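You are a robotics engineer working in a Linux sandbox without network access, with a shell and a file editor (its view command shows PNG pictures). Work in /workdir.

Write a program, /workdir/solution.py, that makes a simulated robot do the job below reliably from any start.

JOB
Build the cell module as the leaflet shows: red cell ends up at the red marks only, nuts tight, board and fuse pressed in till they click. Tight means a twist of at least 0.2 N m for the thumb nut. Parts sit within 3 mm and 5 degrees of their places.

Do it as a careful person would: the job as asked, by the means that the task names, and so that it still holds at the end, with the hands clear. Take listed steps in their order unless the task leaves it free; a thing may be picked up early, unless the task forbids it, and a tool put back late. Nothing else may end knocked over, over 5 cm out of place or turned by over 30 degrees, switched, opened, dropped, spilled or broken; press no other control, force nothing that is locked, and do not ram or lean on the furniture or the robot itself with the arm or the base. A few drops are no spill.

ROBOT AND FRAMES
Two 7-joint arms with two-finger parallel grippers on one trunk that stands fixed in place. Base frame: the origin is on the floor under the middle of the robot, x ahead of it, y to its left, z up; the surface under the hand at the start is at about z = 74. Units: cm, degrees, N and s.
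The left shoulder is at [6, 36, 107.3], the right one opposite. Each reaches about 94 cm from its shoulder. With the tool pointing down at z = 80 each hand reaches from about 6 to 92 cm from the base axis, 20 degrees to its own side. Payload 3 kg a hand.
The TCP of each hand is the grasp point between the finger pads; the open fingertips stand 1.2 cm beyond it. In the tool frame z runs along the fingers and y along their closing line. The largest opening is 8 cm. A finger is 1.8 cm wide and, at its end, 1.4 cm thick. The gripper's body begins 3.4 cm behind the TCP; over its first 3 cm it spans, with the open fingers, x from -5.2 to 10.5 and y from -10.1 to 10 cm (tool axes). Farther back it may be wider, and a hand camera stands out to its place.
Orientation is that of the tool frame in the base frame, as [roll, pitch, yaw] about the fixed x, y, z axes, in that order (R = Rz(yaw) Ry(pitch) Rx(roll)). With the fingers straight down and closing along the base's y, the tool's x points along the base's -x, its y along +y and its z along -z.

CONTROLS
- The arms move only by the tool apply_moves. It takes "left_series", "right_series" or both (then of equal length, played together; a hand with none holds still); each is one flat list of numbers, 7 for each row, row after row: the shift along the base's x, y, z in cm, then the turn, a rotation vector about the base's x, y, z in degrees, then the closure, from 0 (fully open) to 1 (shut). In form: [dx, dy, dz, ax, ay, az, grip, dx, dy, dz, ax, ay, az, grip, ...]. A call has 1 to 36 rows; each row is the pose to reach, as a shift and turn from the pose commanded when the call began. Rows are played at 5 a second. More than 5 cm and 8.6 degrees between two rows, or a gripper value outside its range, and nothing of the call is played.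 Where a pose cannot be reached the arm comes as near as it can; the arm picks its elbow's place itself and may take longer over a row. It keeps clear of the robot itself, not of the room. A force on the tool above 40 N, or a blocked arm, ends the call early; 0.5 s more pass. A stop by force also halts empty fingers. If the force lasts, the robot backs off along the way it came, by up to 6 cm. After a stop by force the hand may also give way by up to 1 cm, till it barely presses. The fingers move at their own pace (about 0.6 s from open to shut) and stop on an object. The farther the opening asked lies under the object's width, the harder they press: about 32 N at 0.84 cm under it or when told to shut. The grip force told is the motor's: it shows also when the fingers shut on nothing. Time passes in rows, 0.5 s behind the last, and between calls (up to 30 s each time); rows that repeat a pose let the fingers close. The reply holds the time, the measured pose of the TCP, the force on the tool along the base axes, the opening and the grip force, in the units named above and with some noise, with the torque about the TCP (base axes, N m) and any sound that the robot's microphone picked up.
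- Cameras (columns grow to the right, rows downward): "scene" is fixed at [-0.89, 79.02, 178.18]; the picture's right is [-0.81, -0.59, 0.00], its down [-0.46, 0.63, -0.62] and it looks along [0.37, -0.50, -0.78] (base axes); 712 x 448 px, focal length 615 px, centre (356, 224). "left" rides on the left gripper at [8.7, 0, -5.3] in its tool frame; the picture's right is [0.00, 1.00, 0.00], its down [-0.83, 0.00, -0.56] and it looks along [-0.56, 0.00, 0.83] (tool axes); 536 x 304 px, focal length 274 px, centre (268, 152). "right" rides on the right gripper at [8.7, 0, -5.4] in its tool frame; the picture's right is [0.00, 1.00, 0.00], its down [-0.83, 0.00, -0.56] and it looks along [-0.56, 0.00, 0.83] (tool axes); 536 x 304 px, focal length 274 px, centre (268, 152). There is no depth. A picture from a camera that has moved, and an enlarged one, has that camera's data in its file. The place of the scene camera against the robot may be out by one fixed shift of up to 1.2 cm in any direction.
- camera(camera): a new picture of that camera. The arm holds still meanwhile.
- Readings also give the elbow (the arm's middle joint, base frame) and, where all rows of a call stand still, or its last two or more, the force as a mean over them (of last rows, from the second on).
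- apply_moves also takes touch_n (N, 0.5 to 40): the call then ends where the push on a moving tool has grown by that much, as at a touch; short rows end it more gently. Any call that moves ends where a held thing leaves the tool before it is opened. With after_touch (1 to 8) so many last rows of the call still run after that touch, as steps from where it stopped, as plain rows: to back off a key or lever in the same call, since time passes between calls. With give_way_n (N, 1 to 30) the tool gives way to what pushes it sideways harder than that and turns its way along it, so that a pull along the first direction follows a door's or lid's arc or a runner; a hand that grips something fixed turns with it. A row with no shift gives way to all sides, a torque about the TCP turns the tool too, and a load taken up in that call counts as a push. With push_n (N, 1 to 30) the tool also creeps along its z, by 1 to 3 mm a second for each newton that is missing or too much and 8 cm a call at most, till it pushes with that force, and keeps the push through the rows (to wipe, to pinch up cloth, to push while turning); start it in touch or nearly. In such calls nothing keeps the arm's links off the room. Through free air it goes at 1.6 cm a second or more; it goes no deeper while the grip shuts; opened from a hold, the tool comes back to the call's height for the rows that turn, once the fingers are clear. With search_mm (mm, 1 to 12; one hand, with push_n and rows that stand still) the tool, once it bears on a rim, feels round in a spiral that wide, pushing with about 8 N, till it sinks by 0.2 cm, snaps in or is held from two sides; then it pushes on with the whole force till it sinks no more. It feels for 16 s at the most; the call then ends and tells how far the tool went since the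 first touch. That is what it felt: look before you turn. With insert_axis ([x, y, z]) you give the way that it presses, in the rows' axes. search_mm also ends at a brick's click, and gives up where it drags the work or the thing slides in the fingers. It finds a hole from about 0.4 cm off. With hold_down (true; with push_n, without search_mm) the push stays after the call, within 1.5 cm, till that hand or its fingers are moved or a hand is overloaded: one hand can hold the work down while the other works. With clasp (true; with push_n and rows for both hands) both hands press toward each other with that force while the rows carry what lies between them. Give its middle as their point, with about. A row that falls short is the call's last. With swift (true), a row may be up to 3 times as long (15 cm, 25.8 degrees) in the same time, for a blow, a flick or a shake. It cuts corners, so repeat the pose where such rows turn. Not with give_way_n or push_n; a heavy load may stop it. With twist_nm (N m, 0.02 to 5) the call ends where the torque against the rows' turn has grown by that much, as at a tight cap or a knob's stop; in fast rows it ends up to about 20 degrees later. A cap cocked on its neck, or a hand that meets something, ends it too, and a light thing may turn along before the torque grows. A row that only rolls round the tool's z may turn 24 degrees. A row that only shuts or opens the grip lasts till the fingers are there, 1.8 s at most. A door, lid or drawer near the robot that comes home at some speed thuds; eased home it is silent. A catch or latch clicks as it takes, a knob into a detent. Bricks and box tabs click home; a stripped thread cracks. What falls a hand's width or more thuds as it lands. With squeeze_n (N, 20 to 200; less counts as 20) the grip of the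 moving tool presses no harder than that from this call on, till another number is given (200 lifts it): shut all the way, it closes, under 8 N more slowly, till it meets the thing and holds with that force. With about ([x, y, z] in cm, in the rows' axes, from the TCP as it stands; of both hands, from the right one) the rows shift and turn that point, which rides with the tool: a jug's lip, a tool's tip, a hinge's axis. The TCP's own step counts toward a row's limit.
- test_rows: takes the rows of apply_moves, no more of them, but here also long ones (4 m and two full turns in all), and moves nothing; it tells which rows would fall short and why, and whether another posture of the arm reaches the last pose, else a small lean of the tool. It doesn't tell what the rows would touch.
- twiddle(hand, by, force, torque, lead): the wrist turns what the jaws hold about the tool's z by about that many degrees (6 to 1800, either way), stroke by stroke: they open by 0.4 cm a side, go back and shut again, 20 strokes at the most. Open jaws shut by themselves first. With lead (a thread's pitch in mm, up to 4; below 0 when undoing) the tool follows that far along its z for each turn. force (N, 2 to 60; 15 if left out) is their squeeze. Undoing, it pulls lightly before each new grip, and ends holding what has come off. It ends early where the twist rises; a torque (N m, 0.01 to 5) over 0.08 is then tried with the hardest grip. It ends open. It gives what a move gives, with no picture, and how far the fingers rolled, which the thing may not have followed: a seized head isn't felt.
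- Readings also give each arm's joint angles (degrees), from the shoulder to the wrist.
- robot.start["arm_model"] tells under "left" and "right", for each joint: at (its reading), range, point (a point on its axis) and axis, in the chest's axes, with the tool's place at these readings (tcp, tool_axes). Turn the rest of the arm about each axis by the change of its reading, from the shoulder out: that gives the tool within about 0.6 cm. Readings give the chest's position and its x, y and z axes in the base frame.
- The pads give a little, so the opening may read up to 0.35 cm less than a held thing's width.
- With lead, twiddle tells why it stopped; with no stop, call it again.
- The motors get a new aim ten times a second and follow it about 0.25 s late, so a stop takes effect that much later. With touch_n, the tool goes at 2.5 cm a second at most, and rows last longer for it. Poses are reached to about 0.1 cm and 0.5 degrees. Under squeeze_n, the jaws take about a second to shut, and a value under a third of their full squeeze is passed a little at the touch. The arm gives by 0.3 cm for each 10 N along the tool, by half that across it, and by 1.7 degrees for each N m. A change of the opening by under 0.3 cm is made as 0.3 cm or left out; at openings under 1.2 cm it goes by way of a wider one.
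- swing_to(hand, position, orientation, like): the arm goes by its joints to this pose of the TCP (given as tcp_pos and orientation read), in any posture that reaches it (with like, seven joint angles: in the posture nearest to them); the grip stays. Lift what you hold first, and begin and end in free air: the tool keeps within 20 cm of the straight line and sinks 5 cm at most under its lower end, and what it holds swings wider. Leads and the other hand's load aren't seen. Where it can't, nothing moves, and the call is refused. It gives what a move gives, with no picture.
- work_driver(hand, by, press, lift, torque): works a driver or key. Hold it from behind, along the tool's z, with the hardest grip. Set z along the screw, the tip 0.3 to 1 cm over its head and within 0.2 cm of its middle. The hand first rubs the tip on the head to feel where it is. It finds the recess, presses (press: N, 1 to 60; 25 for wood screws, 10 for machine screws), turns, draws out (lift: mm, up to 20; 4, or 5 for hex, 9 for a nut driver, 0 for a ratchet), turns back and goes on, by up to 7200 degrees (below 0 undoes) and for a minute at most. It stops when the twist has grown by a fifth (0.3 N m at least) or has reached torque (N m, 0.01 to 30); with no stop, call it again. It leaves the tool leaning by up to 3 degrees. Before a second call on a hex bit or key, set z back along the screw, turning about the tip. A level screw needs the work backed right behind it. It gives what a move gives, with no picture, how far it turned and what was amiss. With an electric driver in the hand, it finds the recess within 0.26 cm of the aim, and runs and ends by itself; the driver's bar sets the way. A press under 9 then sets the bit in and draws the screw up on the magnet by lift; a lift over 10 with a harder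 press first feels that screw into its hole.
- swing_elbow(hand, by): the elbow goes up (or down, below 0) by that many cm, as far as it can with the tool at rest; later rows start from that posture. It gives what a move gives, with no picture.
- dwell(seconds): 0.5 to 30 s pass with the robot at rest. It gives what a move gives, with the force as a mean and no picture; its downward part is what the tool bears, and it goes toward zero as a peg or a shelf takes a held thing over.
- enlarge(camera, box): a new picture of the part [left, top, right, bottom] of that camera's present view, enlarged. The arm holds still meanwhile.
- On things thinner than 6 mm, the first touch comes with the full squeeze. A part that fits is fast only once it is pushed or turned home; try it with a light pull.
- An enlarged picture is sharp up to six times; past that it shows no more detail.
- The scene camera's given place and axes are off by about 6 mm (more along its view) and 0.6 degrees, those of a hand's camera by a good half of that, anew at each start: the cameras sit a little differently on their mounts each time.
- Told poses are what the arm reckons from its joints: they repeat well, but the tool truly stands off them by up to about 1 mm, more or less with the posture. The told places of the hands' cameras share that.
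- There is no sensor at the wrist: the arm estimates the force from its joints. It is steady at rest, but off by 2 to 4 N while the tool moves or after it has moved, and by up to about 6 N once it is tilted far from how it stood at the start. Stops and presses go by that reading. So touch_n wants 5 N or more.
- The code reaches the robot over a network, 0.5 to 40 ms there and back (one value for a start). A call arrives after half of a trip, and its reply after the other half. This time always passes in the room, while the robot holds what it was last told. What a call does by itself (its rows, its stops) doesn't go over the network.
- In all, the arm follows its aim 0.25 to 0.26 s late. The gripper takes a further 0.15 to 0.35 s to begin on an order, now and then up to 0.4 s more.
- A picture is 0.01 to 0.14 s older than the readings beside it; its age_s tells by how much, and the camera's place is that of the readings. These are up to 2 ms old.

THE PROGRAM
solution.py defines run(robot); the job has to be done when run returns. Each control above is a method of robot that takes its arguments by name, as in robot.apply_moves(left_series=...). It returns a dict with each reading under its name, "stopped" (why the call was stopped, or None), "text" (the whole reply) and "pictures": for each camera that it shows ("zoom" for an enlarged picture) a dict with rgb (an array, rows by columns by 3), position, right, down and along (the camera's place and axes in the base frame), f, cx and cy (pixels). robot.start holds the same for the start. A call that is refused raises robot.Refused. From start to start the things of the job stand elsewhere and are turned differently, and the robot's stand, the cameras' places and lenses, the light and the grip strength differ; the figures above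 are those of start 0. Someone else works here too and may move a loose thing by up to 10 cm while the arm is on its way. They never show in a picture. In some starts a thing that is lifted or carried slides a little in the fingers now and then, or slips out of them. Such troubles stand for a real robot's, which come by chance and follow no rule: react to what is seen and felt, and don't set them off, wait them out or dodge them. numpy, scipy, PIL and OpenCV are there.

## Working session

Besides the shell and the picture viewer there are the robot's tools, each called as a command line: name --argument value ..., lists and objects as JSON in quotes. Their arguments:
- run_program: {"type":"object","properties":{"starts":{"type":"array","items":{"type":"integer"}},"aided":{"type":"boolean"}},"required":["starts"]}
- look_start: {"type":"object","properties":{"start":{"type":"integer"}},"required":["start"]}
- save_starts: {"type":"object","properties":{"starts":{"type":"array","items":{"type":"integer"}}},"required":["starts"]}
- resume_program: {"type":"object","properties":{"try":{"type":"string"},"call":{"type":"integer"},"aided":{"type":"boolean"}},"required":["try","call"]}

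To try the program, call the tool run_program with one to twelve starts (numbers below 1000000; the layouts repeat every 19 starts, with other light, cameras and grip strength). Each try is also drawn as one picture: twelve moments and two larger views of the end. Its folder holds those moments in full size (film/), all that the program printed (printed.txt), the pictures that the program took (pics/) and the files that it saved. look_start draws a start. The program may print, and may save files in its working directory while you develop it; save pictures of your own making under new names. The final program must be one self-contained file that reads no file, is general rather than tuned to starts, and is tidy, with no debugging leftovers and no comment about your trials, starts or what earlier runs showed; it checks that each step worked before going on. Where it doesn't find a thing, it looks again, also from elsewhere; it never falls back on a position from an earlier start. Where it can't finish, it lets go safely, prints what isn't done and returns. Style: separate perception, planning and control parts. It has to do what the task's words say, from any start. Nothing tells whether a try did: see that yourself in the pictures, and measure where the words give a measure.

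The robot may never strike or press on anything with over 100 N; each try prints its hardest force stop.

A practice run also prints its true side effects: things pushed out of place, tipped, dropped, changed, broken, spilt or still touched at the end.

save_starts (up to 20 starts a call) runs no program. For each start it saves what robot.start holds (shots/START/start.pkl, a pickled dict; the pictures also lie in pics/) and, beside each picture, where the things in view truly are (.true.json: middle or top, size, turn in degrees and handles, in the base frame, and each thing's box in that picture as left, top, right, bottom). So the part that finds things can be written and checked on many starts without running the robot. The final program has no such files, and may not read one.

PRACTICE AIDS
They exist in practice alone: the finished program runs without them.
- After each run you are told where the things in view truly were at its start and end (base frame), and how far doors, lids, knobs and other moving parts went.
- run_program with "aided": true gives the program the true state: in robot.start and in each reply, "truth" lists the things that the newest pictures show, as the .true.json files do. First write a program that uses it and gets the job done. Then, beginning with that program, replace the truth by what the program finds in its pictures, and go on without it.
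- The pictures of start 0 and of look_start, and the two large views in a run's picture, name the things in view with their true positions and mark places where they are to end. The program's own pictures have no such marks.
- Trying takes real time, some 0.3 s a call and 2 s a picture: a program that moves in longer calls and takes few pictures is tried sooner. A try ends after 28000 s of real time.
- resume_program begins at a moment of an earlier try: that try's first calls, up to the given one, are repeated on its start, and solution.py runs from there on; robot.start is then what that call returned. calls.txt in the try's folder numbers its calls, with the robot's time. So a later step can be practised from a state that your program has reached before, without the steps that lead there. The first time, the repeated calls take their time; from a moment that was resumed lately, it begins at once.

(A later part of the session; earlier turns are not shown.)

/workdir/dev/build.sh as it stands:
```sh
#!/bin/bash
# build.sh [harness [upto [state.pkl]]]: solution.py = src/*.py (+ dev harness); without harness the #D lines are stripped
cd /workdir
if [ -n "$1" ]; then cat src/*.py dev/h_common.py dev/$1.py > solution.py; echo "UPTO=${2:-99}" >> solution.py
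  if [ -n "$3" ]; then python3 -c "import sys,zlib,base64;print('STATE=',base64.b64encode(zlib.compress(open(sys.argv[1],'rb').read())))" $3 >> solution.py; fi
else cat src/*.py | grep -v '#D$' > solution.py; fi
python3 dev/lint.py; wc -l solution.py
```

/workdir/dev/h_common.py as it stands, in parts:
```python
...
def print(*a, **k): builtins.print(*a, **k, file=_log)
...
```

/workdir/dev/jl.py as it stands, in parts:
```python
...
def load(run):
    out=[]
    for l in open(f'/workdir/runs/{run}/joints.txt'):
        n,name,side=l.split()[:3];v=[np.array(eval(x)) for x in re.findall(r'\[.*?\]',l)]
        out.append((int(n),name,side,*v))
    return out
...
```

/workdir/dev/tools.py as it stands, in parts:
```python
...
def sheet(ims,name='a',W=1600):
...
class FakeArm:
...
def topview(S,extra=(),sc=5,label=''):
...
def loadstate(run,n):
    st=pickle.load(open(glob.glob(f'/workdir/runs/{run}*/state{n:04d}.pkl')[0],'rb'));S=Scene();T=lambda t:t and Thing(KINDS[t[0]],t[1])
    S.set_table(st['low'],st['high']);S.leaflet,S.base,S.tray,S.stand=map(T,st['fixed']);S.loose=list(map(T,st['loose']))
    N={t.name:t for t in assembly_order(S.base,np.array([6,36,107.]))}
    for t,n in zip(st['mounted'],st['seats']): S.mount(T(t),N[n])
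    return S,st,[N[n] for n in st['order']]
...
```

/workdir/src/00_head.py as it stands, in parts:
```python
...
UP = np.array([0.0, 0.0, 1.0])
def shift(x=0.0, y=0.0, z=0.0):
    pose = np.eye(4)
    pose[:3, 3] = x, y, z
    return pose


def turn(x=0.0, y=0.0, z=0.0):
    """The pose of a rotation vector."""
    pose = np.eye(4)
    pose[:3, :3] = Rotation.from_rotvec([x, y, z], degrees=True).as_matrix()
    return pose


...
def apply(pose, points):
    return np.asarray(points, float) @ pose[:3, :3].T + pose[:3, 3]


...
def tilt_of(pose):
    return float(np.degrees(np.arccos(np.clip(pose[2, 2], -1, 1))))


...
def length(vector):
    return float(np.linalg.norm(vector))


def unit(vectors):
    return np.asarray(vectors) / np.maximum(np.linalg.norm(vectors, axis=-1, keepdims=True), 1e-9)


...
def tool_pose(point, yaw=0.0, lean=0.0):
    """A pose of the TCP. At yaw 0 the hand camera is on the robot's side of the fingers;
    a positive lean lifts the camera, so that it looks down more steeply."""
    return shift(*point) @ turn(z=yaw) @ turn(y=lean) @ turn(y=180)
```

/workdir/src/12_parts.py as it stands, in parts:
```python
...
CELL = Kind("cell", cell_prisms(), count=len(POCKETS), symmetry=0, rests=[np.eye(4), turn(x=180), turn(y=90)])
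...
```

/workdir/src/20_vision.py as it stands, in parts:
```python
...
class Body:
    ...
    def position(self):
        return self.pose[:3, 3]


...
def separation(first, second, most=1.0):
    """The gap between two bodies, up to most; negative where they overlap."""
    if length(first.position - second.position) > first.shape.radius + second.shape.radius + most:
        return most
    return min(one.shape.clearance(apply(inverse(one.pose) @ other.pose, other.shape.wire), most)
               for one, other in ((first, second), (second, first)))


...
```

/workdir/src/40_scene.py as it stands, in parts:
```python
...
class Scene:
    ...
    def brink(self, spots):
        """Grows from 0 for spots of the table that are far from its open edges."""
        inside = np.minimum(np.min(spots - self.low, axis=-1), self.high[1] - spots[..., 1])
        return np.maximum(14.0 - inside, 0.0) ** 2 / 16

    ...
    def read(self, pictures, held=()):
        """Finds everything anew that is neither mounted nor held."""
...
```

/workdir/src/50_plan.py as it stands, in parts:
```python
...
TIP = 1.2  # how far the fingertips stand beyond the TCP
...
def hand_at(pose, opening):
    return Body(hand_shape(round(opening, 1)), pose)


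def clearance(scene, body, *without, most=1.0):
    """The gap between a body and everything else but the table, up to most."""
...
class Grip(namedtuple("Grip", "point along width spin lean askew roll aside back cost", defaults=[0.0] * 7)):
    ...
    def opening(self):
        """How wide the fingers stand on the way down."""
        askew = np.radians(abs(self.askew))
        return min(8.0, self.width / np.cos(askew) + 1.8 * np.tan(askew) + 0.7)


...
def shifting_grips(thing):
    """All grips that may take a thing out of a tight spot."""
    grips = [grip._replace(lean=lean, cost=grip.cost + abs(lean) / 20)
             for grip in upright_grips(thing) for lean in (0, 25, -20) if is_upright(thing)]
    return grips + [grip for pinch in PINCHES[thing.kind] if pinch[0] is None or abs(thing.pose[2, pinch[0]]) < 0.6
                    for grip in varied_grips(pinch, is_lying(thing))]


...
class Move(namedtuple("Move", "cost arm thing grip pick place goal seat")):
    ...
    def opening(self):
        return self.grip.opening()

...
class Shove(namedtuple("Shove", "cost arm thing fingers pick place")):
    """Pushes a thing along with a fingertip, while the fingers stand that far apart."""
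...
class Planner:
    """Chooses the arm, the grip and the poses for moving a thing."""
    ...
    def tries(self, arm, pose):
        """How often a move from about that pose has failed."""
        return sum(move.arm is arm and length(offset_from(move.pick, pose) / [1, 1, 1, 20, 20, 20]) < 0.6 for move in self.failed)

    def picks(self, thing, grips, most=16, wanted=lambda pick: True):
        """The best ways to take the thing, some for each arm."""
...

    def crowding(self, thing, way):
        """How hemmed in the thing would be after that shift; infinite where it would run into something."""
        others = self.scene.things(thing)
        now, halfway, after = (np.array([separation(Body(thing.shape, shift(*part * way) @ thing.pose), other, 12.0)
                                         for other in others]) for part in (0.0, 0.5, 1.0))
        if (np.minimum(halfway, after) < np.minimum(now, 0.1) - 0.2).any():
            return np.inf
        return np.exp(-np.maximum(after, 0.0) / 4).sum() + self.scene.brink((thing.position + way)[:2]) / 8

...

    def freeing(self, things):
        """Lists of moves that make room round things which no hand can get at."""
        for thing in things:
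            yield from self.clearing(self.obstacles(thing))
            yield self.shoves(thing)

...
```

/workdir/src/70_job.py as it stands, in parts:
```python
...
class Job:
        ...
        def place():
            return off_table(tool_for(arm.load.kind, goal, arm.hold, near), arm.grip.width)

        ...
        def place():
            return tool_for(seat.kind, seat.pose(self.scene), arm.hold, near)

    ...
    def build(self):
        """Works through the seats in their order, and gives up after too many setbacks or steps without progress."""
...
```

```bash
cd /workdir; cat dev/h_common.py dev/h2.py dev/sum.sh dev/log.sh; cat src/40_scene.py
```

```text
# ---- dev harness
import pickle, time, traceback, base64, zlib
np.set_printoptions(precision=2, suppress=True, linewidth=200)
import builtins
_log = open('log.txt', 'a', buffering=1) if __name__ != 'solution_check' else None
def print(*a, **k): builtins.print(*a, **k, file=_log)
_jl = open('joints.txt', 'a', buffering=1) if __name__ != 'solution_check' else None
_fit, _count = fit, [0]
_nm = lambda b: getattr(getattr(b, 'kind', None), 'name', None)
_K = {k.name: k for k in list(globals().values()) if isinstance(k, Kind)}
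def _pic(p):
    return dict(rgb=p.rgb, f=p.focal, cx=p.centre[0], cy=p.centre[1], position=p.told[:3, 3], right=p.told[:3, 0], down=p.told[:3, 1], along=p.told[:3, 2], mount=p.mount.pose, tool=p.riders[0].pose, open=-2 * p.riders[0].shape.low[1] - 5.4, riders=[(_nm(b), b.pose) for b in p.riders[1:]])
def fit(pictures, spreads, others=(), reach=0.6, rounds=6, **k):
    before = {t: t.pose for t in spreads}
    share = _fit(pictures, spreads, others, reach, rounds, **k)
    if 0 < len(pictures) <= 3 and rounds > 6 or k:
        _count[0] += 1
        bodies = [t for t in spreads if isinstance(t, Body)]
        print('  [%d]' % _count[0], end='')
        pickle.dump(dict(pics=[_pic(p) for p in pictures],
                         free=[(_nm(b).replace('module', 'base'), before[b], b.pose, spreads[b]) for b in bodies], others=[(_nm(b), b.pose) for b in others if b not in bodies and _nm(b)], reach=reach), open('fit%03d.pkl' % _count[0], 'wb'))
    return share
class Counted:
    def __init__(self, robot, state=None):
        self._r, self.n, self.Refused = robot, 0, robot.Refused
        self.start = dict(robot.start)
        if state:
            self.start.update(state['start']); self.n = state['n']
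    def __getattr__(self, name):
        def f(**k):
            self.n += 1
            r = getattr(self._r, name)(**k)
            self.last = r
            for sd in ('left', 'right'):
                if sd + '_elbow' in r and (k.get('hand') == sd or sd + '_series' in k) and name != 'test_rows': _jl.write('%d %s %s %s %s %s %s\n' % (self.n, name, sd, r[sd + '_joint angles'], r[sd + '_elbow'], r[sd + '_tcp_pos'], r[sd + '_orientation']))
            if name == 'test_rows' and 'fall short' in r['text']: print('   call', self.n, 'test:', r['text'][:260])
            if r.get('stopped') or r.get('heard'): print('   call', self.n, name, 'STOP', (r.get('stopped') or '').replace('the force on the tool changed by as much as was asked; the commanded pose now lies on the row\'s line, as far along as the tool got', 'touch'), '| sound', r.get('heard'))
            return r
        return f
def save_state(job, robot, done):
    S = job.scene; T = lambda t: t and (t.kind.name, t.pose)
    p0 = robot.start['pictures']
    st = dict(measured=1, n=robot.n, done=done, low=S.low, high=S.high, fixed=[T(t) for t in (S.leaflet, S.base, S.tray, S.stand)], loose=[T(t) for t in S.loose], mounted=[T(t) for t in S.mounted], seats=[t.seat.name for t in S.mounted], fast=[t.fast for t in S.mounted], order=[t.name for t in job.seats],
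              arms=[dict(mount=a.mount.pose, parked=a.parked, asked=a.asked, load=T(a.load), hold=a.hold, grip=a.grip and tuple(a.grip)) for a in job.arms],
              start=dict(arm_model=robot.start['arm_model'], pictures={k: dict(f=p0[k]['f'], position=[0,0,0], right=[1,0,0], down=[0,1,0], along=[0,0,1], rgb=np.zeros(p0[k]['rgb'].shape[:2] + (0,))) for k in ('left', 'right')}))
    pickle.dump(st, open('state%04d.pkl' % robot.n, 'wb'))
def begin(robot):
    st = pickle.loads(zlib.decompress(base64.b64decode(STATE))) if 'STATE' in globals() else None
    robot = Counted(robot, st); job = Job(robot); S = job.scene
    if not st:
        return robot, job, 0
    T = lambda t: t and Thing(_K[t[0]], t[1])
    S.set_table(st['low'], st['high']); S.leaflet, S.base, S.tray, S.stand = map(T, st['fixed']); S.loose = list(map(T, st['loose']))
    N = {t.name: t for t in assembly_order(S.base, job.arms[0].reach.shoulder)}; job.seats = [N[n] for n in st['order']]
    for t, n in zip(st['mounted'], st['seats']):
        x = T(t); S.mount(x, N[n]); x.fast = st.get('fast', [False] * 30)[st['seats'].index(n)]
        if st.get('measured'): x.pose = t[1]; S.mounted[x] = inverse(S.base.pose) @ t[1]
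    for a, d in zip(job.arms, st['arms']):
        a.read(robot.start)
        a.mount.pose, a.parked, a.asked, a.load, a.hold, a.grip = d['mount'], d['parked'], d['asked'], T(d['load']), d['hold'], d['grip'] and Grip(*d['grip'])
    return robot, job, st['done']
def run(robot):
    t0=time.time();robot,job,done=begin(robot);adv,rec,fas=job.advance,job.recover,job.fasten
    class Done(Exception): pass
    def head(seat,tag):
        save_state(job,robot,0)
        k=[s.name for s in job.seats].index(seat.name)
        if k>=UPTO: raise Done
        print('==',k,tag,seat.name,'call',robot.n,'real %.0f'%(time.time()-t0))
    def advance(seat,**kw): head(seat,'');adv(seat,**kw)
    def fasten(seat): head(seat,'fasten');fas(seat)
    def recover(n):
        save_state(job,robot,-1);print('== recover',n,'call',robot.n);recs.append(n)
        if len(recs)>globals().get('MOSTREC',14): raise Done
        rec(n);print('   loose',[(t.kind.name,*np.round(t.position,1).tolist(),round(tilt_of(t.pose))) for t in job.scene.loose])
    recs=[];job.advance,job.recover,job.fasten=advance,recover,fasten
    if done<0: job.recover(1)
    if 'PRE' in globals(): PRE(job)
    try: job.build();save_state(job,robot,0);job.leave()
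    except Done: pass
    builtins.print('END call',robot.n,'real %.0f'%(time.time()-t0),'recoveries',len(recs),[s.name for s in job.work_left()][:1])
#!/bin/bash
# sum.sh RUN: the setbacks of each start
cd /workdir; for d in runs/$1_*; do f=$d/log.txt; [ -f $f ] || f=$d/printed.txt; awk -v d=$d '/^== [0-9]/{cur=$0} /Looking again|Could not/{c=cur; sub(/ real.*/,"",c); sub(/call/,"|",c); print d, c, "|", $0}' $f | sed 's/runs\/[0-9]*_start//; s/Looking again for//; s/  */ /g' | cut -c1-150; done | awk -F'|' '{k=$1 $3; if(k==p){n++} else {if(p!="")print q, (n>1?"x"n:""); n=1; p=k; q=$0}} END{print q, (n>1?"x"n:"")}'
#!/bin/bash
# log.sh RUNDIR [from-pattern [lines]]: the log without the long lists
f=$(ls runs/$1/log.txt runs/$1/printed.txt 2>/dev/null | head -1)
grep -v "^   loose\|^   shares" $f | sed 's/ hand would fall short//; s/(1 is at the shoulder)//; s/; another posture of the arm reaches the last pose/ AP/; s/ | sound None//; s/apply_moves //' | if [ -n "$2" ]; then grep -m1 -A${3:-30} -- "$2"; else cat; fi | cut -c1-${W:-170}

OVER_SEATS = Shape([box(-11.3, 11.3, -3.3, 3.3, 1.5, 14.0, "unknown")])


class Scene:
    """What is known of the table and the things on it."""

    def __init__(self):
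        self.low = self.high = None
        self.room, self.loose, self.mounted = [], [], {}
        self.leaflet = self.base = self.tray = self.stand = None

    def set_table(self, low, high):
        """Keeps the hands off the wall behind the table and off whatever stands beside it."""
        self.low, self.high = low, high
        zones = [box(high[0] + 0.5, high[0] + 20, low[1] - 20, high[1] + 20, 0, 60, "unknown"),
                 box(low[0], high[0], low[1] - 25, low[1] - 3.4, 0, 12, "unknown"),
                 box(low[0], high[0], high[1] + 3.4, high[1] + 25, 0, 8, "unknown")]
        self.room = [Body(Shape([zone]), shift(z=TABLE_Z)) for zone in zones]

    def things(self, *without):
        fixed = [self.leaflet, self.base, self.tray, self.stand]
        return [thing for thing in [*fixed, *self.mounted, *self.loose] if thing and thing not in without]

    def mount(self, thing, seat):
        thing.pose, thing.seat = seat.pose(self), seat
        self.mounted[thing] = inverse(self.base.pose) @ thing.pose

    def empty(self, seats):
        return [seat for seat in seats if not any(thing.seat is seat for thing in self.mounted)]

    def unmount(self, thing):
        del self.mounted[thing]
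        thing.seat = None
        self.loose.append(thing)

    def in_the_way(self):
        """The loose things that reach into the room over the seats."""
        room = Body(OVER_SEATS, self.base.pose)
        return [thing for thing in self.loose if separation(thing, room) < 0]

    def note_places(self):
        """Keeps the mounted parts where they were measured on the base; the pockets tell that best for the cells."""
        self.mounted = {thing: thing.seat.relative if thing.kind is CELL else inverse(self.base.pose) @ thing.pose
                        for thing in self.mounted}
        self.keep_together(self.base)

    def keep_together(self, leader):
        """Moves the whole module along with one of its parts."""
        self.base.pose = leader.pose @ inverse(self.mounted.get(leader, np.eye(4)))
        for thing, relative in self.mounted.items():
            thing.pose = self.base.pose @ relative

    def mounted_of(self, kind):
        return [thing for thing in self.mounted if thing.kind is kind]

    def brink(self, spots):
        """Grows from 0 for spots of the table that are far from its open edges."""
        inside = np.minimum(np.min(spots - self.low, axis=-1), self.high[1] - spots[..., 1])
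        return np.maximum(14.0 - inside, 0.0) ** 2 / 16

    def floor(self, pose):
        """The height over the table of what a thing would stand on there."""
        on_tray = self.tray and (np.abs(apply(inverse(self.tray.pose), pose[:3, 3])[:2]) < TRAY.shape.high[:2]).all()
        return TRAY_FLOOR if on_tray else 0.0

    def module_kind(self, vague=()):
        """The base with all that is mounted on it, as one kind. The edges of the vague kinds are left out."""
        prisms = [prism._replace(pose=relative @ prism.pose, sharp=prism.sharp and thing.kind not in vague)
                  for thing, relative in self.mounted.items() for prism in thing.shape.prisms]
        return Kind("module", BASE.shape.prisms + prisms, spacing=0.25) if prisms else BASE

    def read_frame(self, pictures):
        """Finds the table, the leaflet and the module. Gives the search, to go on with."""
        finder = Finder(pictures)
        self.set_table(*finder.find_table())
        self.leaflet, module = (next(iter(finder.find(kind, 1)), None) for kind in (LEAFLET, self.module_kind()))
        if not self.leaflet or not module:
            raise Lost("the base" if self.leaflet else "the leaflet")
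        self.base = Thing(BASE, module.pose)
        self.keep_together(self.base)
        return finder

    def read(self, pictures, held=()):
        """Finds everything anew that is neither mounted nor held."""
        finder = self.read_frame(pictures)
        self.tray = next(iter(finder.find(TRAY, 1)), None)
        before, self.loose = self.loose, []
        for kind in (BAR, LONG_STRIP, SHORT_STRIP, CELL, BOARD, STAND, FUSE, NUT):
            guesses = [self.stand.pose @ shift(z=STAND_TOP)] if kind is FUSE and self.stand else []
            guesses += [thing.pose for thing in before if thing.kind is kind and not thing.astray]
            found = finder.find(kind, self.missing(kind, held), self.floor, guesses) if self.missing(kind, held) else []
            if kind is STAND:
                self.stand = next(iter(found), None)
            else:
                self.loose += found
        print("   shares", np.array([agreement(pictures, [thing], self.things()) for thing in self.loose]))  #D
        doubtful = [thing for thing in self.loose if agreement(pictures, [thing], self.things()) < 0.55]
        self.loose = [thing for thing in self.loose if thing not in doubtful]
        finder = self.finder(pictures)
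        for kind in PARTS:
            for _ in range(self.missing(kind, held)):
                thing = finder.find_astray(kind, [thing for thing in doubtful if thing.kind is kind and thing not in self.loose])
                self.loose += [thing] if thing else []
        for thing in self.loose:
            keep_on_table(thing)

    def missing(self, kind, held):
        return kind.count - sum(thing.kind is kind for thing in [*self.mounted, *self.loose, *held])

    def finder(self, pictures, *without):
        """A search in which the known things are already drawn."""
        finder = Finder(pictures)
        finder.narrow(self.low, self.high)
        for thing in self.things(*without):
            finder.add(thing, screen=thing is self.leaflet)
        return finder

    def fit_held(self, picture, load, tool, widely):
        """Fits a thing between the fingers of the tool, and gives the agreement. To search widely is to
        try what it may have slid or swung to as well; the farther that is, the better it has to fit."""
        def fit_from(pose):
            load.pose = pose
            spreads = doubt(inverse(tool) @ pose, [0.08, 0.03, 0.15, 0.3, 1.5, 0.3], pivot=0.4 * UP)
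            share = fit([picture], {load: spreads}, self.things(), reach=0.2, rounds=8)
            return share - 0.12 * length(load.position - expected[:3, 3]), load.pose

        expected, starts = load.pose, [load.pose]
        if widely:
            slid = [shift(*tool[:3, :3] @ [x, 0.0, z]) @ expected for x in np.arange(-1.25, 1.3, 0.25) for z in np.arange(-0.5, 1.3, 0.25)]
            starts += sorted(slid, key=lambda pose: -agreement([picture], [Body(load.shape, pose)], self.things(), 0.1))[:5]
            wide = doubt(inverse(tool) @ expected, [0.6, 0.03, 1.2, 0.5, 12.0, 0.5], pivot=0.4 * UP)
            starts.append(hunt(self.finder([picture]).canvases, load, wide))
        share, load.pose = max(map(fit_from, starts), key=lambda result: result[0])
        return share

    def strange_area(self, picture):
        """The largest patch of table, in square cm, that shows something where the scene has nothing."""
        canvas = Canvas(picture, stride=2)
        table_depth = canvas.depth.copy()
        for thing in self.things():
            canvas.draw(thing)
        spots = picture.on_level(canvas.pixels, TABLE_Z)[..., :2]
        bare = (canvas.depth == table_depth) & ((spots > self.low + 1) & (spots < self.high - 1)).all(-1) & (table_depth < 40)
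        bare = cv2.erode(np.uint8(bare), np.ones((7, 7), np.uint8))
        strange = cv2.morphologyEx(bare * (canvas.explained < 0.04), cv2.MORPH_OPEN, np.ones((3, 3), np.uint8))
        count, labels = cv2.connectedComponents(strange)
        areas = np.square(table_depth * canvas.stride / picture.focal)
        return max((areas[labels == label].sum() for label in range(1, count)), default=0.0)
```

```bash
cd /workdir; sed -n 283,360p src/50_plan.py; cat src/00_head.py | sed -n 1,97p
```

```text
def tools_for(kind, goal, hold, step=15):
    """All tool poses that put the held thing at its goal."""
    first = goal @ inverse(hold)
    if not kind.symmetry and abs(goal[2, 2]) > 0.9:
        goal = shift(*goal[:3, 3]) @ turn(z=wrap(yaw_of(goal) - swing_and_yaw(first)[1])) @ shift(*-goal[:3, 3]) @ goal
    return [goal @ turn(z=spin) @ inverse(hold) for spin in range(0, 360, kind.symmetry or step)]


def levelled(thing):
    """The thing as it would rest on a level top at the origin, turned as little as it takes."""
    pose = shift(*-thing.position) @ thing.pose
    if thing.kind is CELL and is_lying(thing):
        pose = aligning(pose[:3, 2], pose[:3, 2] * [1, 1, 0]) @ pose
    else:
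        axis = np.abs(pose[2, :3]).argmax()
        pose = aligning(pose[:3, axis] * np.sign(pose[2, axis]), UP) @ pose
    return raised(pose, -lowest(Body(thing.shape, pose)))


class Seat(namedtuple("Seat", "name kind support relative entry catch", defaults=[0.0])):
    """The place of a part, relative to its support. The part first meets that entry cm above its place.
    One that has to be turned or pressed home rests catch cm above it until then."""

    def holder(self, scene):
        return scene.base if self.support is BASE else scene.stand if self.support is STAND else scene.mounted_of(BAR)[0]

    def is_open(self, scene):
        """Whether its support is there and nothing is mounted in it."""
        return bool(scene.empty([self]) and (self.support is not BAR or scene.mounted_of(BAR)))

    def pose(self, scene):
        return self.holder(scene).pose @ self.relative

    def errors(self, scene, thing):
        """The distance and the angle by which a part is off this seat."""
        goal = self.pose(scene)
        away = thing.position - goal[:3, 3]
        away[2] -= 0.0 if thing.fast else np.clip(away[2], 0.0, self.catch)
        if not self.kind.symmetry:
            return length(away), tilt_of(inverse(goal) @ thing.pose)
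        return length(away), min(length(rotation_between(goal @ turn(z=spin), thing.pose))
                                 for spin in range(0, 360, self.kind.symmetry))


IN_STAND = Seat("fuse in its stand", FUSE, STAND, shift(z=STAND_TOP), BLADE_LENGTH)


def assembly_order(base, shoulder):
    """The seats in the leaflet's order. Each row is filled toward the shoulder, so that the camera sees the next pocket."""
    pockets = sorted(POCKETS, key=lambda pocket: (pocket.y, -length(apply(base.pose, [pocket.x, 0, 0]) - shoulder)))
    cells = [Seat(f"cell {round(x / PITCH) + 4} of the {'long' if y < 0 else 'short'} row", CELL, BASE,
                  shift(x, y, CELL_FOOT + CELL_LENGTH / 2) @ turn(x=0 if red_up else 180), POCKET_RIM - CELL_FOOT)
             for x, y, red_up in pockets]
    strip_z = BAR_Z - STRIP_HEIGHT
    nut_z = BAR_Z + BAR_HEIGHT
    return cells + [
        Seat("blue strip", SHORT_STRIP, BASE, shift(-PITCH / 2, ROW_Y, strip_z), 0.6),
        Seat("orange strip", LONG_STRIP, BASE, shift(0.0, -ROW_Y, strip_z), 0.6),
        Seat("clamp bar", BAR, BASE, shift(z=BAR_Z), STUD_TOP - BAR_Z),
        Seat("first nut", NUT, BAR, shift(-STUD_X, 0.0, BAR_HEIGHT), STUD_TOP - nut_z, 0.6),
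        Seat("second nut", NUT, BAR, shift(STUD_X, 0.0, BAR_HEIGHT), STUD_TOP - nut_z, 0.6),
        Seat("board", BOARD, BAR, shift(BOARD_X, 0.0, PAD_TOP), 0.6, 0.15),
        Seat("fuse", FUSE, BAR, shift(HOLDER_X, 0.0, HOLDER_TOP) @ turn(z=90), BLADE_LENGTH, 0.5)]


def is_reversed(thing, seat):
    """Whether a thing stands on the end that belongs on top."""
    return not is_lying(thing) and thing.pose[2, 2] * seat.relative[2, 2] < 0


def unfinished(scene, seats):
    """The seats that still need work, step by step; within a step, all parts are put on before any is made fast."""
    slack = [thing.seat for thing in scene.mounted if thing.seat.catch and not thing.fast]
    steps = [seat.kind for seat in seats]
    return sorted(scene.empty(seats) + slack, key=lambda seat: steps.index(seat.kind))


"""Builds the battery cell module that the leaflet shows.

The file has five parts: geometry, part models, perception, planning and control, and the job.
Lengths are in cm, angles in degrees and forces in N. A pose is a 4 x 4 matrix in the base frame.
"""
import copy
import functools
import itertools
from collections import namedtuple

import cv2
import numpy as np
from scipy.linalg import block_diag
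from scipy.ndimage import gaussian_filter, maximum_filter
from scipy.spatial import cKDTree
from scipy.spatial.transform import Rotation

# ======================================================================================
# Geometry
# ======================================================================================

TABLE_Z = 74.0
UP = np.array([0.0, 0.0, 1.0])


def shift(x=0.0, y=0.0, z=0.0):
    pose = np.eye(4)
    pose[:3, 3] = x, y, z
    return pose


def turn(x=0.0, y=0.0, z=0.0):
    """The pose of a rotation vector."""
    pose = np.eye(4)
    pose[:3, :3] = Rotation.from_rotvec([x, y, z], degrees=True).as_matrix()
    return pose


def flat_pose(x, y, yaw, z=TABLE_Z):
    return shift(x, y, z) @ turn(z=yaw)


def inverse(pose):
    result = np.eye(4)
    result[:3, :3] = pose[:3, :3].T
    result[:3, 3] = -pose[:3, :3].T @ pose[:3, 3]
    return result


def apply(pose, points):
    return np.asarray(points, float) @ pose[:3, :3].T + pose[:3, 3]


def rotation_between(start, end):
    """The rotation vector, in base axes, that takes one pose's axes to another's."""
    return Rotation.from_matrix(end[:3, :3] @ start[:3, :3].T).as_rotvec(degrees=True)


def aligning(start, end):
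    """The least turn that takes one direction to another."""
    axis = np.cross(unit(start), unit(end))
    return turn(*unit(axis) * np.degrees(np.arctan2(length(axis), unit(start) @ unit(end))))


def heading(vector):
    return float(np.degrees(np.arctan2(vector[1], vector[0])))


def yaw_of(pose):
    return heading(pose[:3, 0])


def tilt_of(pose):
    return float(np.degrees(np.arccos(np.clip(pose[2, 2], -1, 1))))


def wrap(angle):
    return (angle + 180.0) % 360.0 - 180.0


def length(vector):
    return float(np.linalg.norm(vector))


def unit(vectors):
    return np.asarray(vectors) / np.maximum(np.linalg.norm(vectors, axis=-1, keepdims=True), 1e-9)


def raised(pose, height):
    return shift(z=height) @ pose


def tool_pose(point, yaw=0.0, lean=0.0):
    """A pose of the TCP. At yaw 0 the hand camera is on the robot's side of the fingers;
    a positive lean lifts the camera, so that it looks down more steeply."""
    return shift(*point) @ turn(z=yaw) @ turn(y=lean) @ turn(y=180)
```

```bash
cd /workdir; cat dev/t_stuck.py | head -40; ls runs/036_start11/*.pkl | grep state | tail -8; ls runs/047_start28/*.pkl | grep state | tail -8;  ls runs/047_start33/*.pkl | grep state | tail -12; dev/build.sh h2 99 runs/036_start11/state0477.pkl
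```

```text
exec(open('/workdir/dev/tools.py').read())
ims=[]
CASES=[('036_start11',477),('047_start28',519),('047_start33',993),('047_start31',960),('048_start21',539)]
for run,n in CASES:
    S,st,seats=loadstate(run,n);arms=[FakeArm(s) for s in('left','right')]
    for t in S.loose:
        keep_on_table(t)
        if t.kind is LONG_STRIP and run[:3]=='048': t.pose=t.pose@shift(z=1.38)@turn(x=180)
    seat=S.empty(seats)[0];T=[t for t in S.loose if t.kind is seat.kind]
    print(run,seat.name,[(t.position.round(1),round(tilt_of(t.pose))) for t in T]);t0=time.time()
    P=Planner(S,arms,[]);ms=next(P.choices(seat),[]);ex=[]
    for m in ms[:2]:
        print('  ',len(ms),type(m).__name__,round(m.cost,1),m.arm.side,m.pick[:3,3],m.place[:3,3],m.opening(),round(tilt_of(m.place)),'%.1fs'%(time.time()-t0))
    for m in ms[:1]: ex+=[hand_at(m.pick,m.opening()),hand_at(m.place,m.opening())]+([hand_at(m.goal.pose,4)] if isinstance(getattr(m,'goal',0),Pick) else [])
    ims.append(topview(S,ex,sc=7,label=run))
sheet(ims)
runs/036_start11/state0477.pkl
runs/036_start11/state0502.pkl
runs/036_start11/state0527.pkl
runs/036_start11/state0556.pkl
runs/036_start11/state0581.pkl
runs/036_start11/state0606.pkl
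runs/036_start11/state0635.pkl
runs/036_start11/state0660.pkl
runs/047_start28/state0367.pkl
runs/047_start28/state0390.pkl
runs/047_start28/state0415.pkl
runs/047_start28/state0442.pkl
runs/047_start28/state0467.pkl
runs/047_start28/state0492.pkl
runs/047_start28/state0519.pkl
runs/047_start28/state0544.pkl
runs/047_start33/state0634.pkl
runs/047_start33/state0741.pkl
runs/047_start33/state0760.pkl
runs/047_start33/state0796.pkl
runs/047_start33/state0838.pkl
runs/047_start33/state0864.pkl
runs/047_start33/state0889.pkl
runs/047_start33/state0916.pkl
runs/047_start33/state0941.pkl
runs/047_start33/state0966.pkl
runs/047_start33/state0993.pkl
runs/047_start33/state1018.pkl
UNDEFINED PRE in run 2474
2495 solution.py
```

```bash
cd /workdir; python3 - <<'E'
import pickle
for r,n in [('036_start11',477),('047_start28',519),('047_start33',993),('047_start31',960)]:
    st=pickle.load(open(f'runs/{r}/state{n:04d}.pkl','rb'));print(r,st['done'],len(st['mounted']),[ (a['load'] and a['load'][0]) for a in st['arms']])
E
cat > dev/res.sh <<'E'
#!/bin/bash
# res.sh RUNDIR N [more seats] [harness]: build for resume_program
cd /workdir; f=runs/$1/state$(printf %04d $2).pkl
k=$(python3 -c "import pickle;print(len(pickle.load(open('$f','rb'))['mounted']))")
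dev/build.sh ${4:-h2} $((k+${3:-1})) $f | grep -v "UNDEFINED PRE"
E
chmod +x dev/res.sh; dev/res.sh 036_start11 477 1
```

```text
036_start11 -1 12 [None, None]
047_start28 -1 11 [None, None]
047_start33 -1 19 [None, None]
047_start31 0 19 [None, None]
2495 solution.py
```

resume_program --try "036_start11" --call 477 --aided true

```text
start 11: the program ran to its end; ended at 1261 s after 268 calls; force stops 0; side effects: none; picture: runs/051_start11/film.png
truly, at the start (base frame, cm): battery base middle [59.1, -5.3, 79.4], turned -92.0 degrees; battery cell middle [65.4, 29.6, 77.5], turned 48.0 degrees; battery cell middle [47.5, 15.0, 77.9], turned 137.0 degrees; battery cell middle [69.6, 17.1, 75.0], turned 90.0 degrees; battery cell middle [52.5, 19.0, 77.9], turned -129.0 degrees; battery cell middle [54.9, 32.5, 77.5], turned -102.0 degrees; battery cell middle [57.5, 11.0, 77.9], turned -35.0 degrees; battery cell middle [52.5, 11.0, 77.9], turned 12.0 degrees; battery cell middle [73.0, 21.4, 77.5], turned -46.0 degrees; battery cell middle [47.5, 11.0, 77.9], turned 106.0 degrees; battery cell middle [62.5, 11.0, 77.9], turned 153.0 degrees; battery cell middle [52.5, 15.0, 77.9], turned -160.0 degrees; battery cell middle [38.8, 18.3, 77.5], turned 73.0 degrees; battery cell middle [57.5, 23.0, 77.9], turned -66.0 degrees; long contact strip middle [45.4, -22.9, 74.7], turned 52.0 degrees; short contact strip middle [46.4, -42.1, 74.7], turned 91.0 degrees
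truly, at the end (base frame, cm): battery base middle [59.1, -5.4, 79.4], turned -92.0 degrees; battery cell middle [57.3, 2.1, 78.2], turned 16.0 degrees; battery cell middle [60.9, -10.3, 78.2], turned 121.0 degrees; battery cell middle [61.0, -2.9, 78.2], turned 174.0 degrees; battery cell middle [57.2, -0.4, 78.2], turned -146.0 degrees; battery cell middle [61.0, -7.9, 78.2], turned -133.0 degrees; battery cell middle [57.0, -10.3, 78.2], turned -51.0 degrees; battery cell middle [56.9, -12.7, 78.2], turned -5.0 degrees; battery cell middle [57.2, -2.8, 78.2], turned -77.0 degrees; battery cell middle [61.0, -5.4, 78.2], turned 104.0 degrees; battery cell middle [57.0, -7.8, 78.2], turned 136.0 degrees; battery cell middle [57.2, -5.3, 78.2], turned -169.0 degrees; battery cell middle [67.7, 1.4, 75.0], turned -2.0 degrees; battery cell middle [61.1, -0.4, 78.2], turned -83.0 degrees; long contact strip middle [45.4, -22.9, 74.7], turned 52.0 degrees; short contact strip middle [46.4, -42.1, 74.7], turned 91.0 degrees
END call 745 real 634 recoveries 8 ['cell 1 of the short row']
```

```bash
cd /workdir; W=220 dev/log.sh 051_start11 | head -90; grep "loose" runs/051_start11/log.txt | cut -c1-400 | head -3
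```

```text
== recover 1 call 477
   unwind left [76.7, -15.5, -87.6, 111.3, -16.4, 70.2, -5.0]
== 12  cell 1 of the short row call 503 real 24
  strange 0.0  [1]  look cell 3 share 0.80 [-0.06 -0.11 -0.03] [65.81  0.57 75.04] 91 [0.56]
== 12  cell 1 of the short row call 515 real 73
  shoved 5.0 [64.39 -7.63 76.38] [65.02 -4.08 76.38] [64.95 -4.49 76.41]
Looking again for the cell, which had to be pushed free.
== recover 1 call 524
   astray cell [(False, array([66. ,  3.4, 75. ]), 90, 2118, np.float64(0.55)), (False, array([64.7,  2.1, 76.4]), 91, 934, np.float64(0.22)), (True, array([66. ,  3.4, 75. ]), 90, 2434, np.float64(0.54))]
== 12  cell 1 of the short row call 549 real 151
  strange 0.0  [2]  look cell 3 share 0.94 [-0.03 -0.07  0.  ] [65.99  3.36 75.02] 90 [0.59]
== 12  cell 1 of the short row call 561 real 200
  shoved 8.0 [63.32 12.66 76.95] [64.55  9.27 76.95] [64.36  9.68 76.95]
Looking again for the cell, which had to be pushed free.
== recover 2 call 568
== 12  cell 1 of the short row call 591 real 266
  strange 0.0  [3]  look cell 3 share 0.94 [-0.05 -0.07  0.05] [66.74  2.82 75.11] 89 [0.54]
== 12  cell 1 of the short row call 603 real 308
  shoved 5.0 [65.33 11.07 76.36] [65.95  7.52 76.36] [65.89  7.9  76.33]
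Looking again for the cell, which had to be pushed free.
== recover 3 call 610
== 12  cell 1 of the short row call 637 real 371
Looking again for a way to take the cell.
== recover 4 call 637
== 12  cell 1 of the short row call 662 real 428
Looking again for a way to take the cell.
== recover 5 call 662
== 12  cell 1 of the short row call 687 real 485
Looking again for a way to take the cell.
== recover 6 call 687
== 12  cell 1 of the short row call 714 real 543
Looking again for a way to take the cell.
== recover 7 call 714
== 12  cell 1 of the short row call 739 real 599
Looking again for a way to take the cell.
   loose [('clamp bar', 57.0, -37.4, 74.0, 0), ('long strip', 45.4, -22.8, 74.0, 0), ('short strip', 46.5, -42.0, 74.0, 0), ('cell', 65.9, 0.7, 75.1, 89), ('board', 63.0, -34.9, 74.0, 0), ('fuse', 64.8, -51.3, 74.5, 82), ('nut', 49.3, -2.8, 74.0, 0), ('nut', 44.4, 1.8, 74.0, 0)]
   loose [('clamp bar', 57.1, -37.4, 74.0, 0), ('long strip', 45.5, -22.8, 74.1, 0), ('short strip', 46.5, -42.0, 74.0, 0), ('board', 63.0, -34.9, 74.0, 0), ('fuse', 64.8, -51.2, 74.5, 82), ('nut', 49.3, -2.8, 74.0, 0), ('nut', 44.5, 1.8, 74.0, 0), ('cell', 66.0, 3.4, 75.0, 90)]
   loose [('clamp bar', 57.0, -37.4, 74.0, 1), ('long strip', 45.4, -22.8, 74.0, 0), ('short strip', 46.5, -42.0, 74.0, 0), ('cell', 66.8, 2.9, 75.1, 90), ('board', 63.1, -34.9, 74.0, 0), ('fuse', 64.8, -51.2, 74.4, 91), ('nut', 49.2, -2.8, 74.0, 0), ('nut', 44.4, 1.8, 74.0, 0)]
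```

View /workdir/runs/051_start11/film.png

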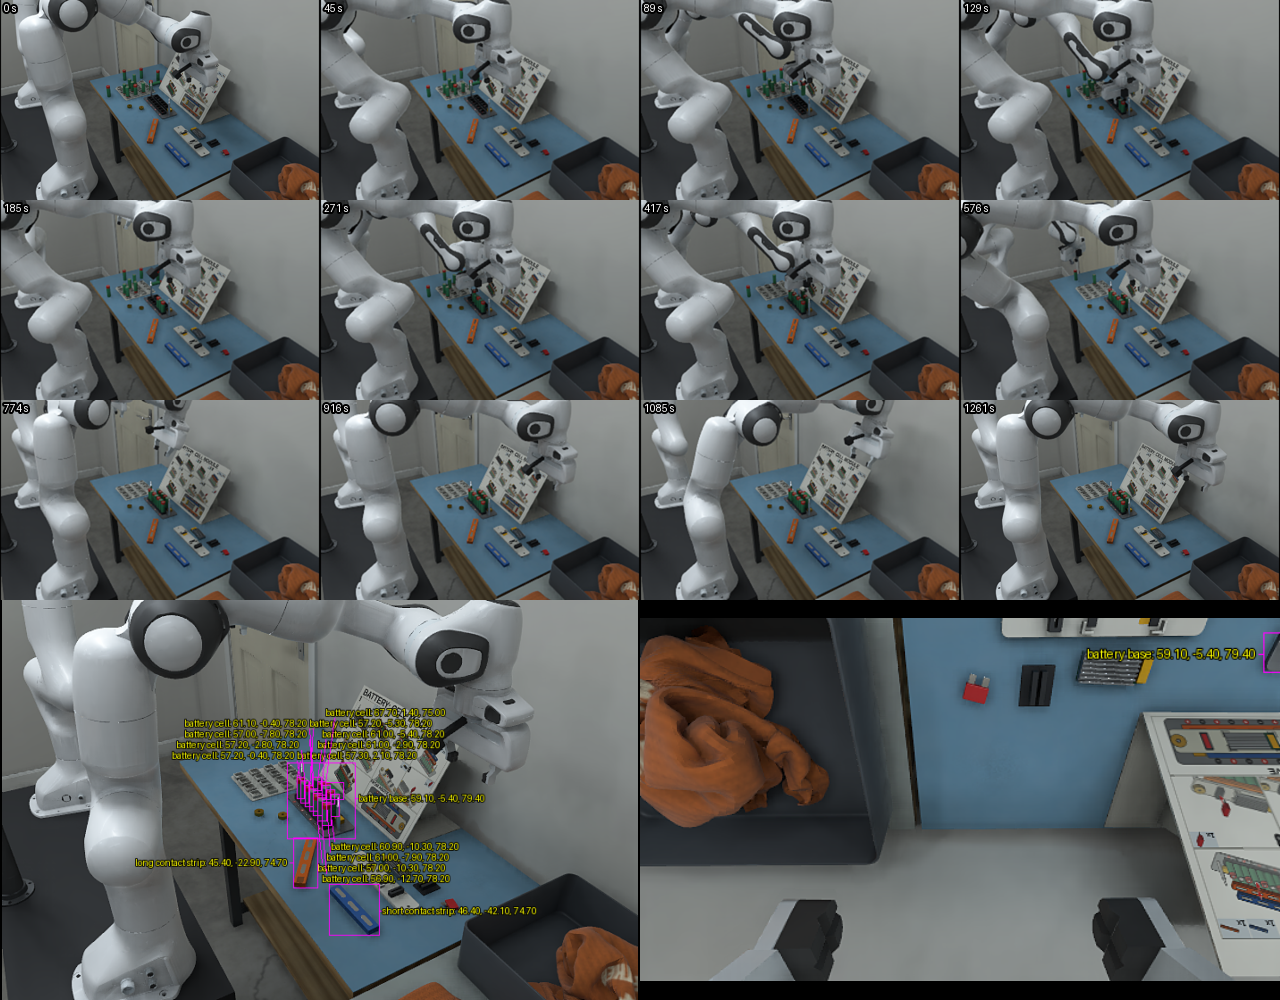

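```bash
cd /workdir; cat dev/tools.py | sed -n 1,200p | cut -c1-220 | grep -n "def \|class " ; ls runs/051_start11/*.pkl | grep state; cat > /tmp/a.py <<'E'
exec(open('/workdir/dev/tools.py').read())
ims=[]
for n in (503,549,637):
    S,st,seats=loadstate('051_start11',n)
    ims.append(topview(S,[],sc=9,label=str(n)))
sheet(ims)
E
python3 /tmp/a.py
```

```text
4:def loadpic(run,n,mount=None):
8:def loadlog(s): return pickle.load(open(glob.glob(f'/workdir/runs/00[67]_start{s}/log.pkl')[0],'rb'))
9:def draw(pic,bodies,others=(),sc=2,crop=True,rot=True,gamma=0.75):
20:def sheet(ims,name='a',W=1600):
31:def ortho(pic,pose,xr,yr,s=40,gamma=0.65):
40:def refine(maker,par,free,groups,iters=5,reach0=8,spacing=.25,verbose=True,mounts=False):
42:    def pts(sh,ref):
67:def calib(s,side,extra=(),verbose=True):
79:def toolpose(r,side):
81:def wire(pic,bodies,sc=2,col=(0,255,0),im=None):
88:class FakeArm:
89:    def __init__(s,side):
92:def loadscene(s):
100:def topview(S,extra=(),sc=5,label=''):
114:def loadstate(run,n):
120:def runpics(run,st,nums):
runs/051_start11/state0477.pkl
runs/051_start11/state0503.pkl
runs/051_start11/state0515.pkl
runs/051_start11/state0524.pkl
runs/051_start11/state0549.pkl
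runs/051_start11/state0561.pkl
runs/051_start11/state0568.pkl
runs/051_start11/state0591.pkl
runs/051_start11/state0603.pkl
runs/051_start11/state0610.pkl
runs/051_start11/state0637.pkl
runs/051_start11/state0662.pkl
runs/051_start11/state0687.pkl
runs/051_start11/state0714.pkl
runs/051_start11/state0739.pkl
```

View /workdir/v/a.png

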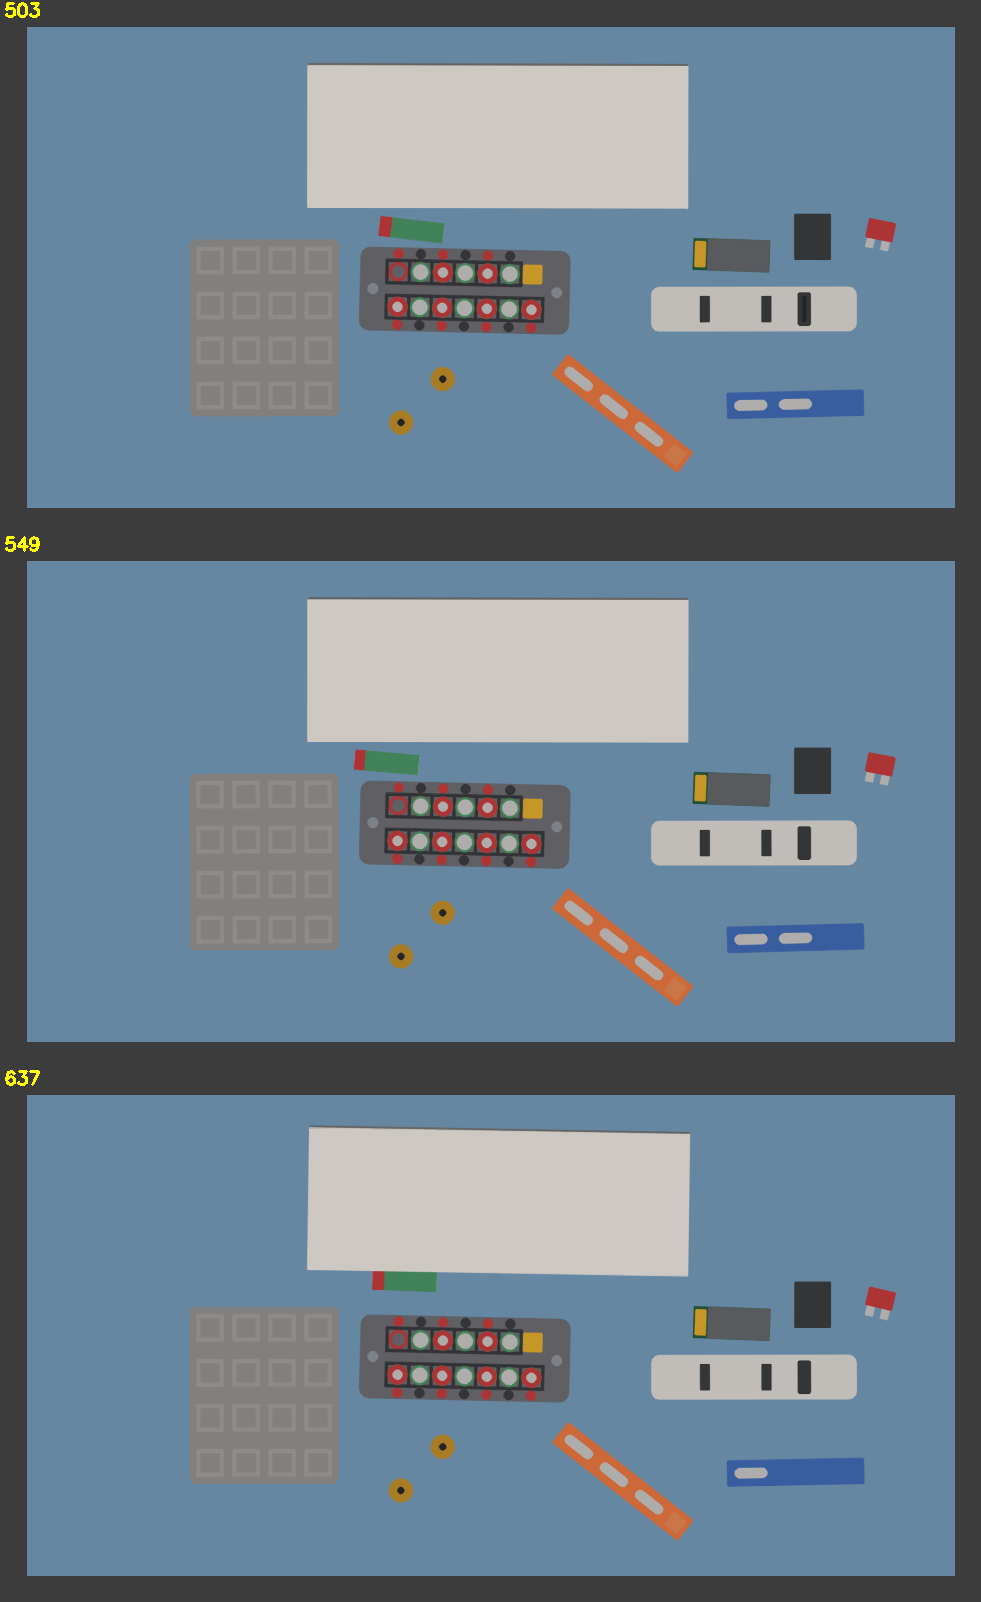

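```bash
cd /workdir; python3 - <<'E'
import sys;sys.path.insert(0,'/workdir/dev');from ed import *
cut('50','    def crowding(self','    def freeing(self','''    def exits(self, thing):
        """Straight shifts along the table that take a thing well into a place where it can be gripped."""
        start, least, ways = thing.pose, min(clearance(self.scene, thing, thing), 0.1) - 0.2, []
        grips = [grip for grip in shifting_grips(thing) if grip.cost < 1.0]
        for yaw in range(0, 360, 4):
            places = 0
            for number in range(1, 18):
                way = 1.5 * number * turn(z=yaw)[:3, 0]
                thing.pose = shift(*way) @ start
                if clearance(self.scene, thing, thing) < least or self.scene.brink(thing.position[:2]) > 4:
                    break
                places += number % 2 == 0 and bool(self.picks(thing, grips, 1))
                if places == 2:
                    ways.append(way)
                    break
        thing.pose = start
        return sorted(ways, key=length)

    def shoves(self, thing, count=1500):
        """Pushes that take a thing toward an exit as far as the hand can follow, with hand poses drawn at random."""
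        random, found = np.random.default_rng(0), []
        points = apply(thing.pose, thing.shape.wire)
        middle, height = (points.min(0) + points.max(0)) / 2, np.ptp(points[:, 2])
        for way in self.exits(thing)[:24]:
            behind = ((middle - points) @ unit(way)).max()
            for _ in range(count):
                fingers = random.choice([0.0, 5.0, 8.0])
                tip = middle - (behind + 1.5) * unit(way) + UP * random.uniform(0.2 - height / 2, min(height / 2 - 0.5, 0.3))
                pose = (tool_pose(tip, random.uniform(-180, 180), random.normal(0, 15)) @ turn(x=random.normal(0, 6))
                        @ shift(random.uniform(-0.5, 0.5), random.choice([-1, 1]) * (fingers + 1.4) / 2 * (fingers > 0), -TIP))
                poses = [shift(*step * unit(way)) @ pose for step in np.arange(0.0, length(way) + 1.0, 1.5)]
                for arm in self.arms:
                    costs = list(itertools.takewhile(np.isfinite, (self.cost(arm, one, fingers, thing) for one in poses)))
                    if len(costs) > 2 and separation(hand_at(pose, fingers), thing) > 0.2:
                        cost = max(costs) + len(poses) - 0.8 * len(costs) + self.tries(arm, pose) ** 2
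                        found.append(Shove(cost, arm, thing, fingers, pose, poses[len(costs) - 1]))
            if len(found) > 20:
                break
        return found

''')
E
cat > /tmp/a.py <<'E'
exec(open('/workdir/dev/tools.py').read())
ims=[]
for n in (503,549,637):
    S,st,seats=loadstate('051_start11',n);arms=[FakeArm(s) for s in('left','right')]
    t=[t for t in S.loose if t.kind is CELL][0];P=Planner(S,arms,[]);t0=time.time()
    print(len([g for g in shifting_grips(t) if g.cost<1]),np.array(P.exits(t))[:,:2].round(1).tolist() if P.exits(t) else None,time.time()-t0);t0=time.time()
    ms=sorted(P.shoves(t),key=lambda m:m.cost);ex=[]
    for m in ms[:3]: print('  ',len(ms),round(m.cost,1),m.arm.side,m.pick[:3,3],m.place[:3,3],m.opening(),round(tilt_of(m.place)),'%.1fs'%(time.time()-t0))
    for m in ms[:1]: ex+=[hand_at(m.pick,m.opening()),hand_at(m.place,m.opening())]
    ims.append(topview(S,ex,sc=6,label=str(n)))
sheet(ims)
E
python3 /tmp/a.py
```

```text
174 [[1.9, 17.9], [0.6, 18.0], [-0.8, -24.0]] 9.562129259109497
   6 10.3 left [65.122 -7.23  77.152] [65.749 -1.263 77.152] 5.0 166 6.6s
   6 10.8 right [65.122 -7.23  77.152] [65.749 -1.263 77.152] 5.0 166 6.6s
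   6 14.6 left [65.752 10.43  76.525] [65.647  7.432 76.525] 8.0 178 6.6s
174 [[1.6, 14.9], [0.5, 15.0]] 8.695865631103516
   4 9.2 left [65.271 -4.466 77.105] [65.742  0.01  77.105] 5.0 166 4.8s
   4 10.0 right [65.271 -4.466 77.105] [65.742  0.01  77.105] 5.0 166 4.8s
   4 10.4 left [63.614  2.615 76.761] [63.927  5.599 76.761] 8.0 169 4.8s
174 [[-1.6, 14.9], [-0.6, 18.0], [0.6, 18.0], [-2.5, -23.9]] 14.028770446777344
```

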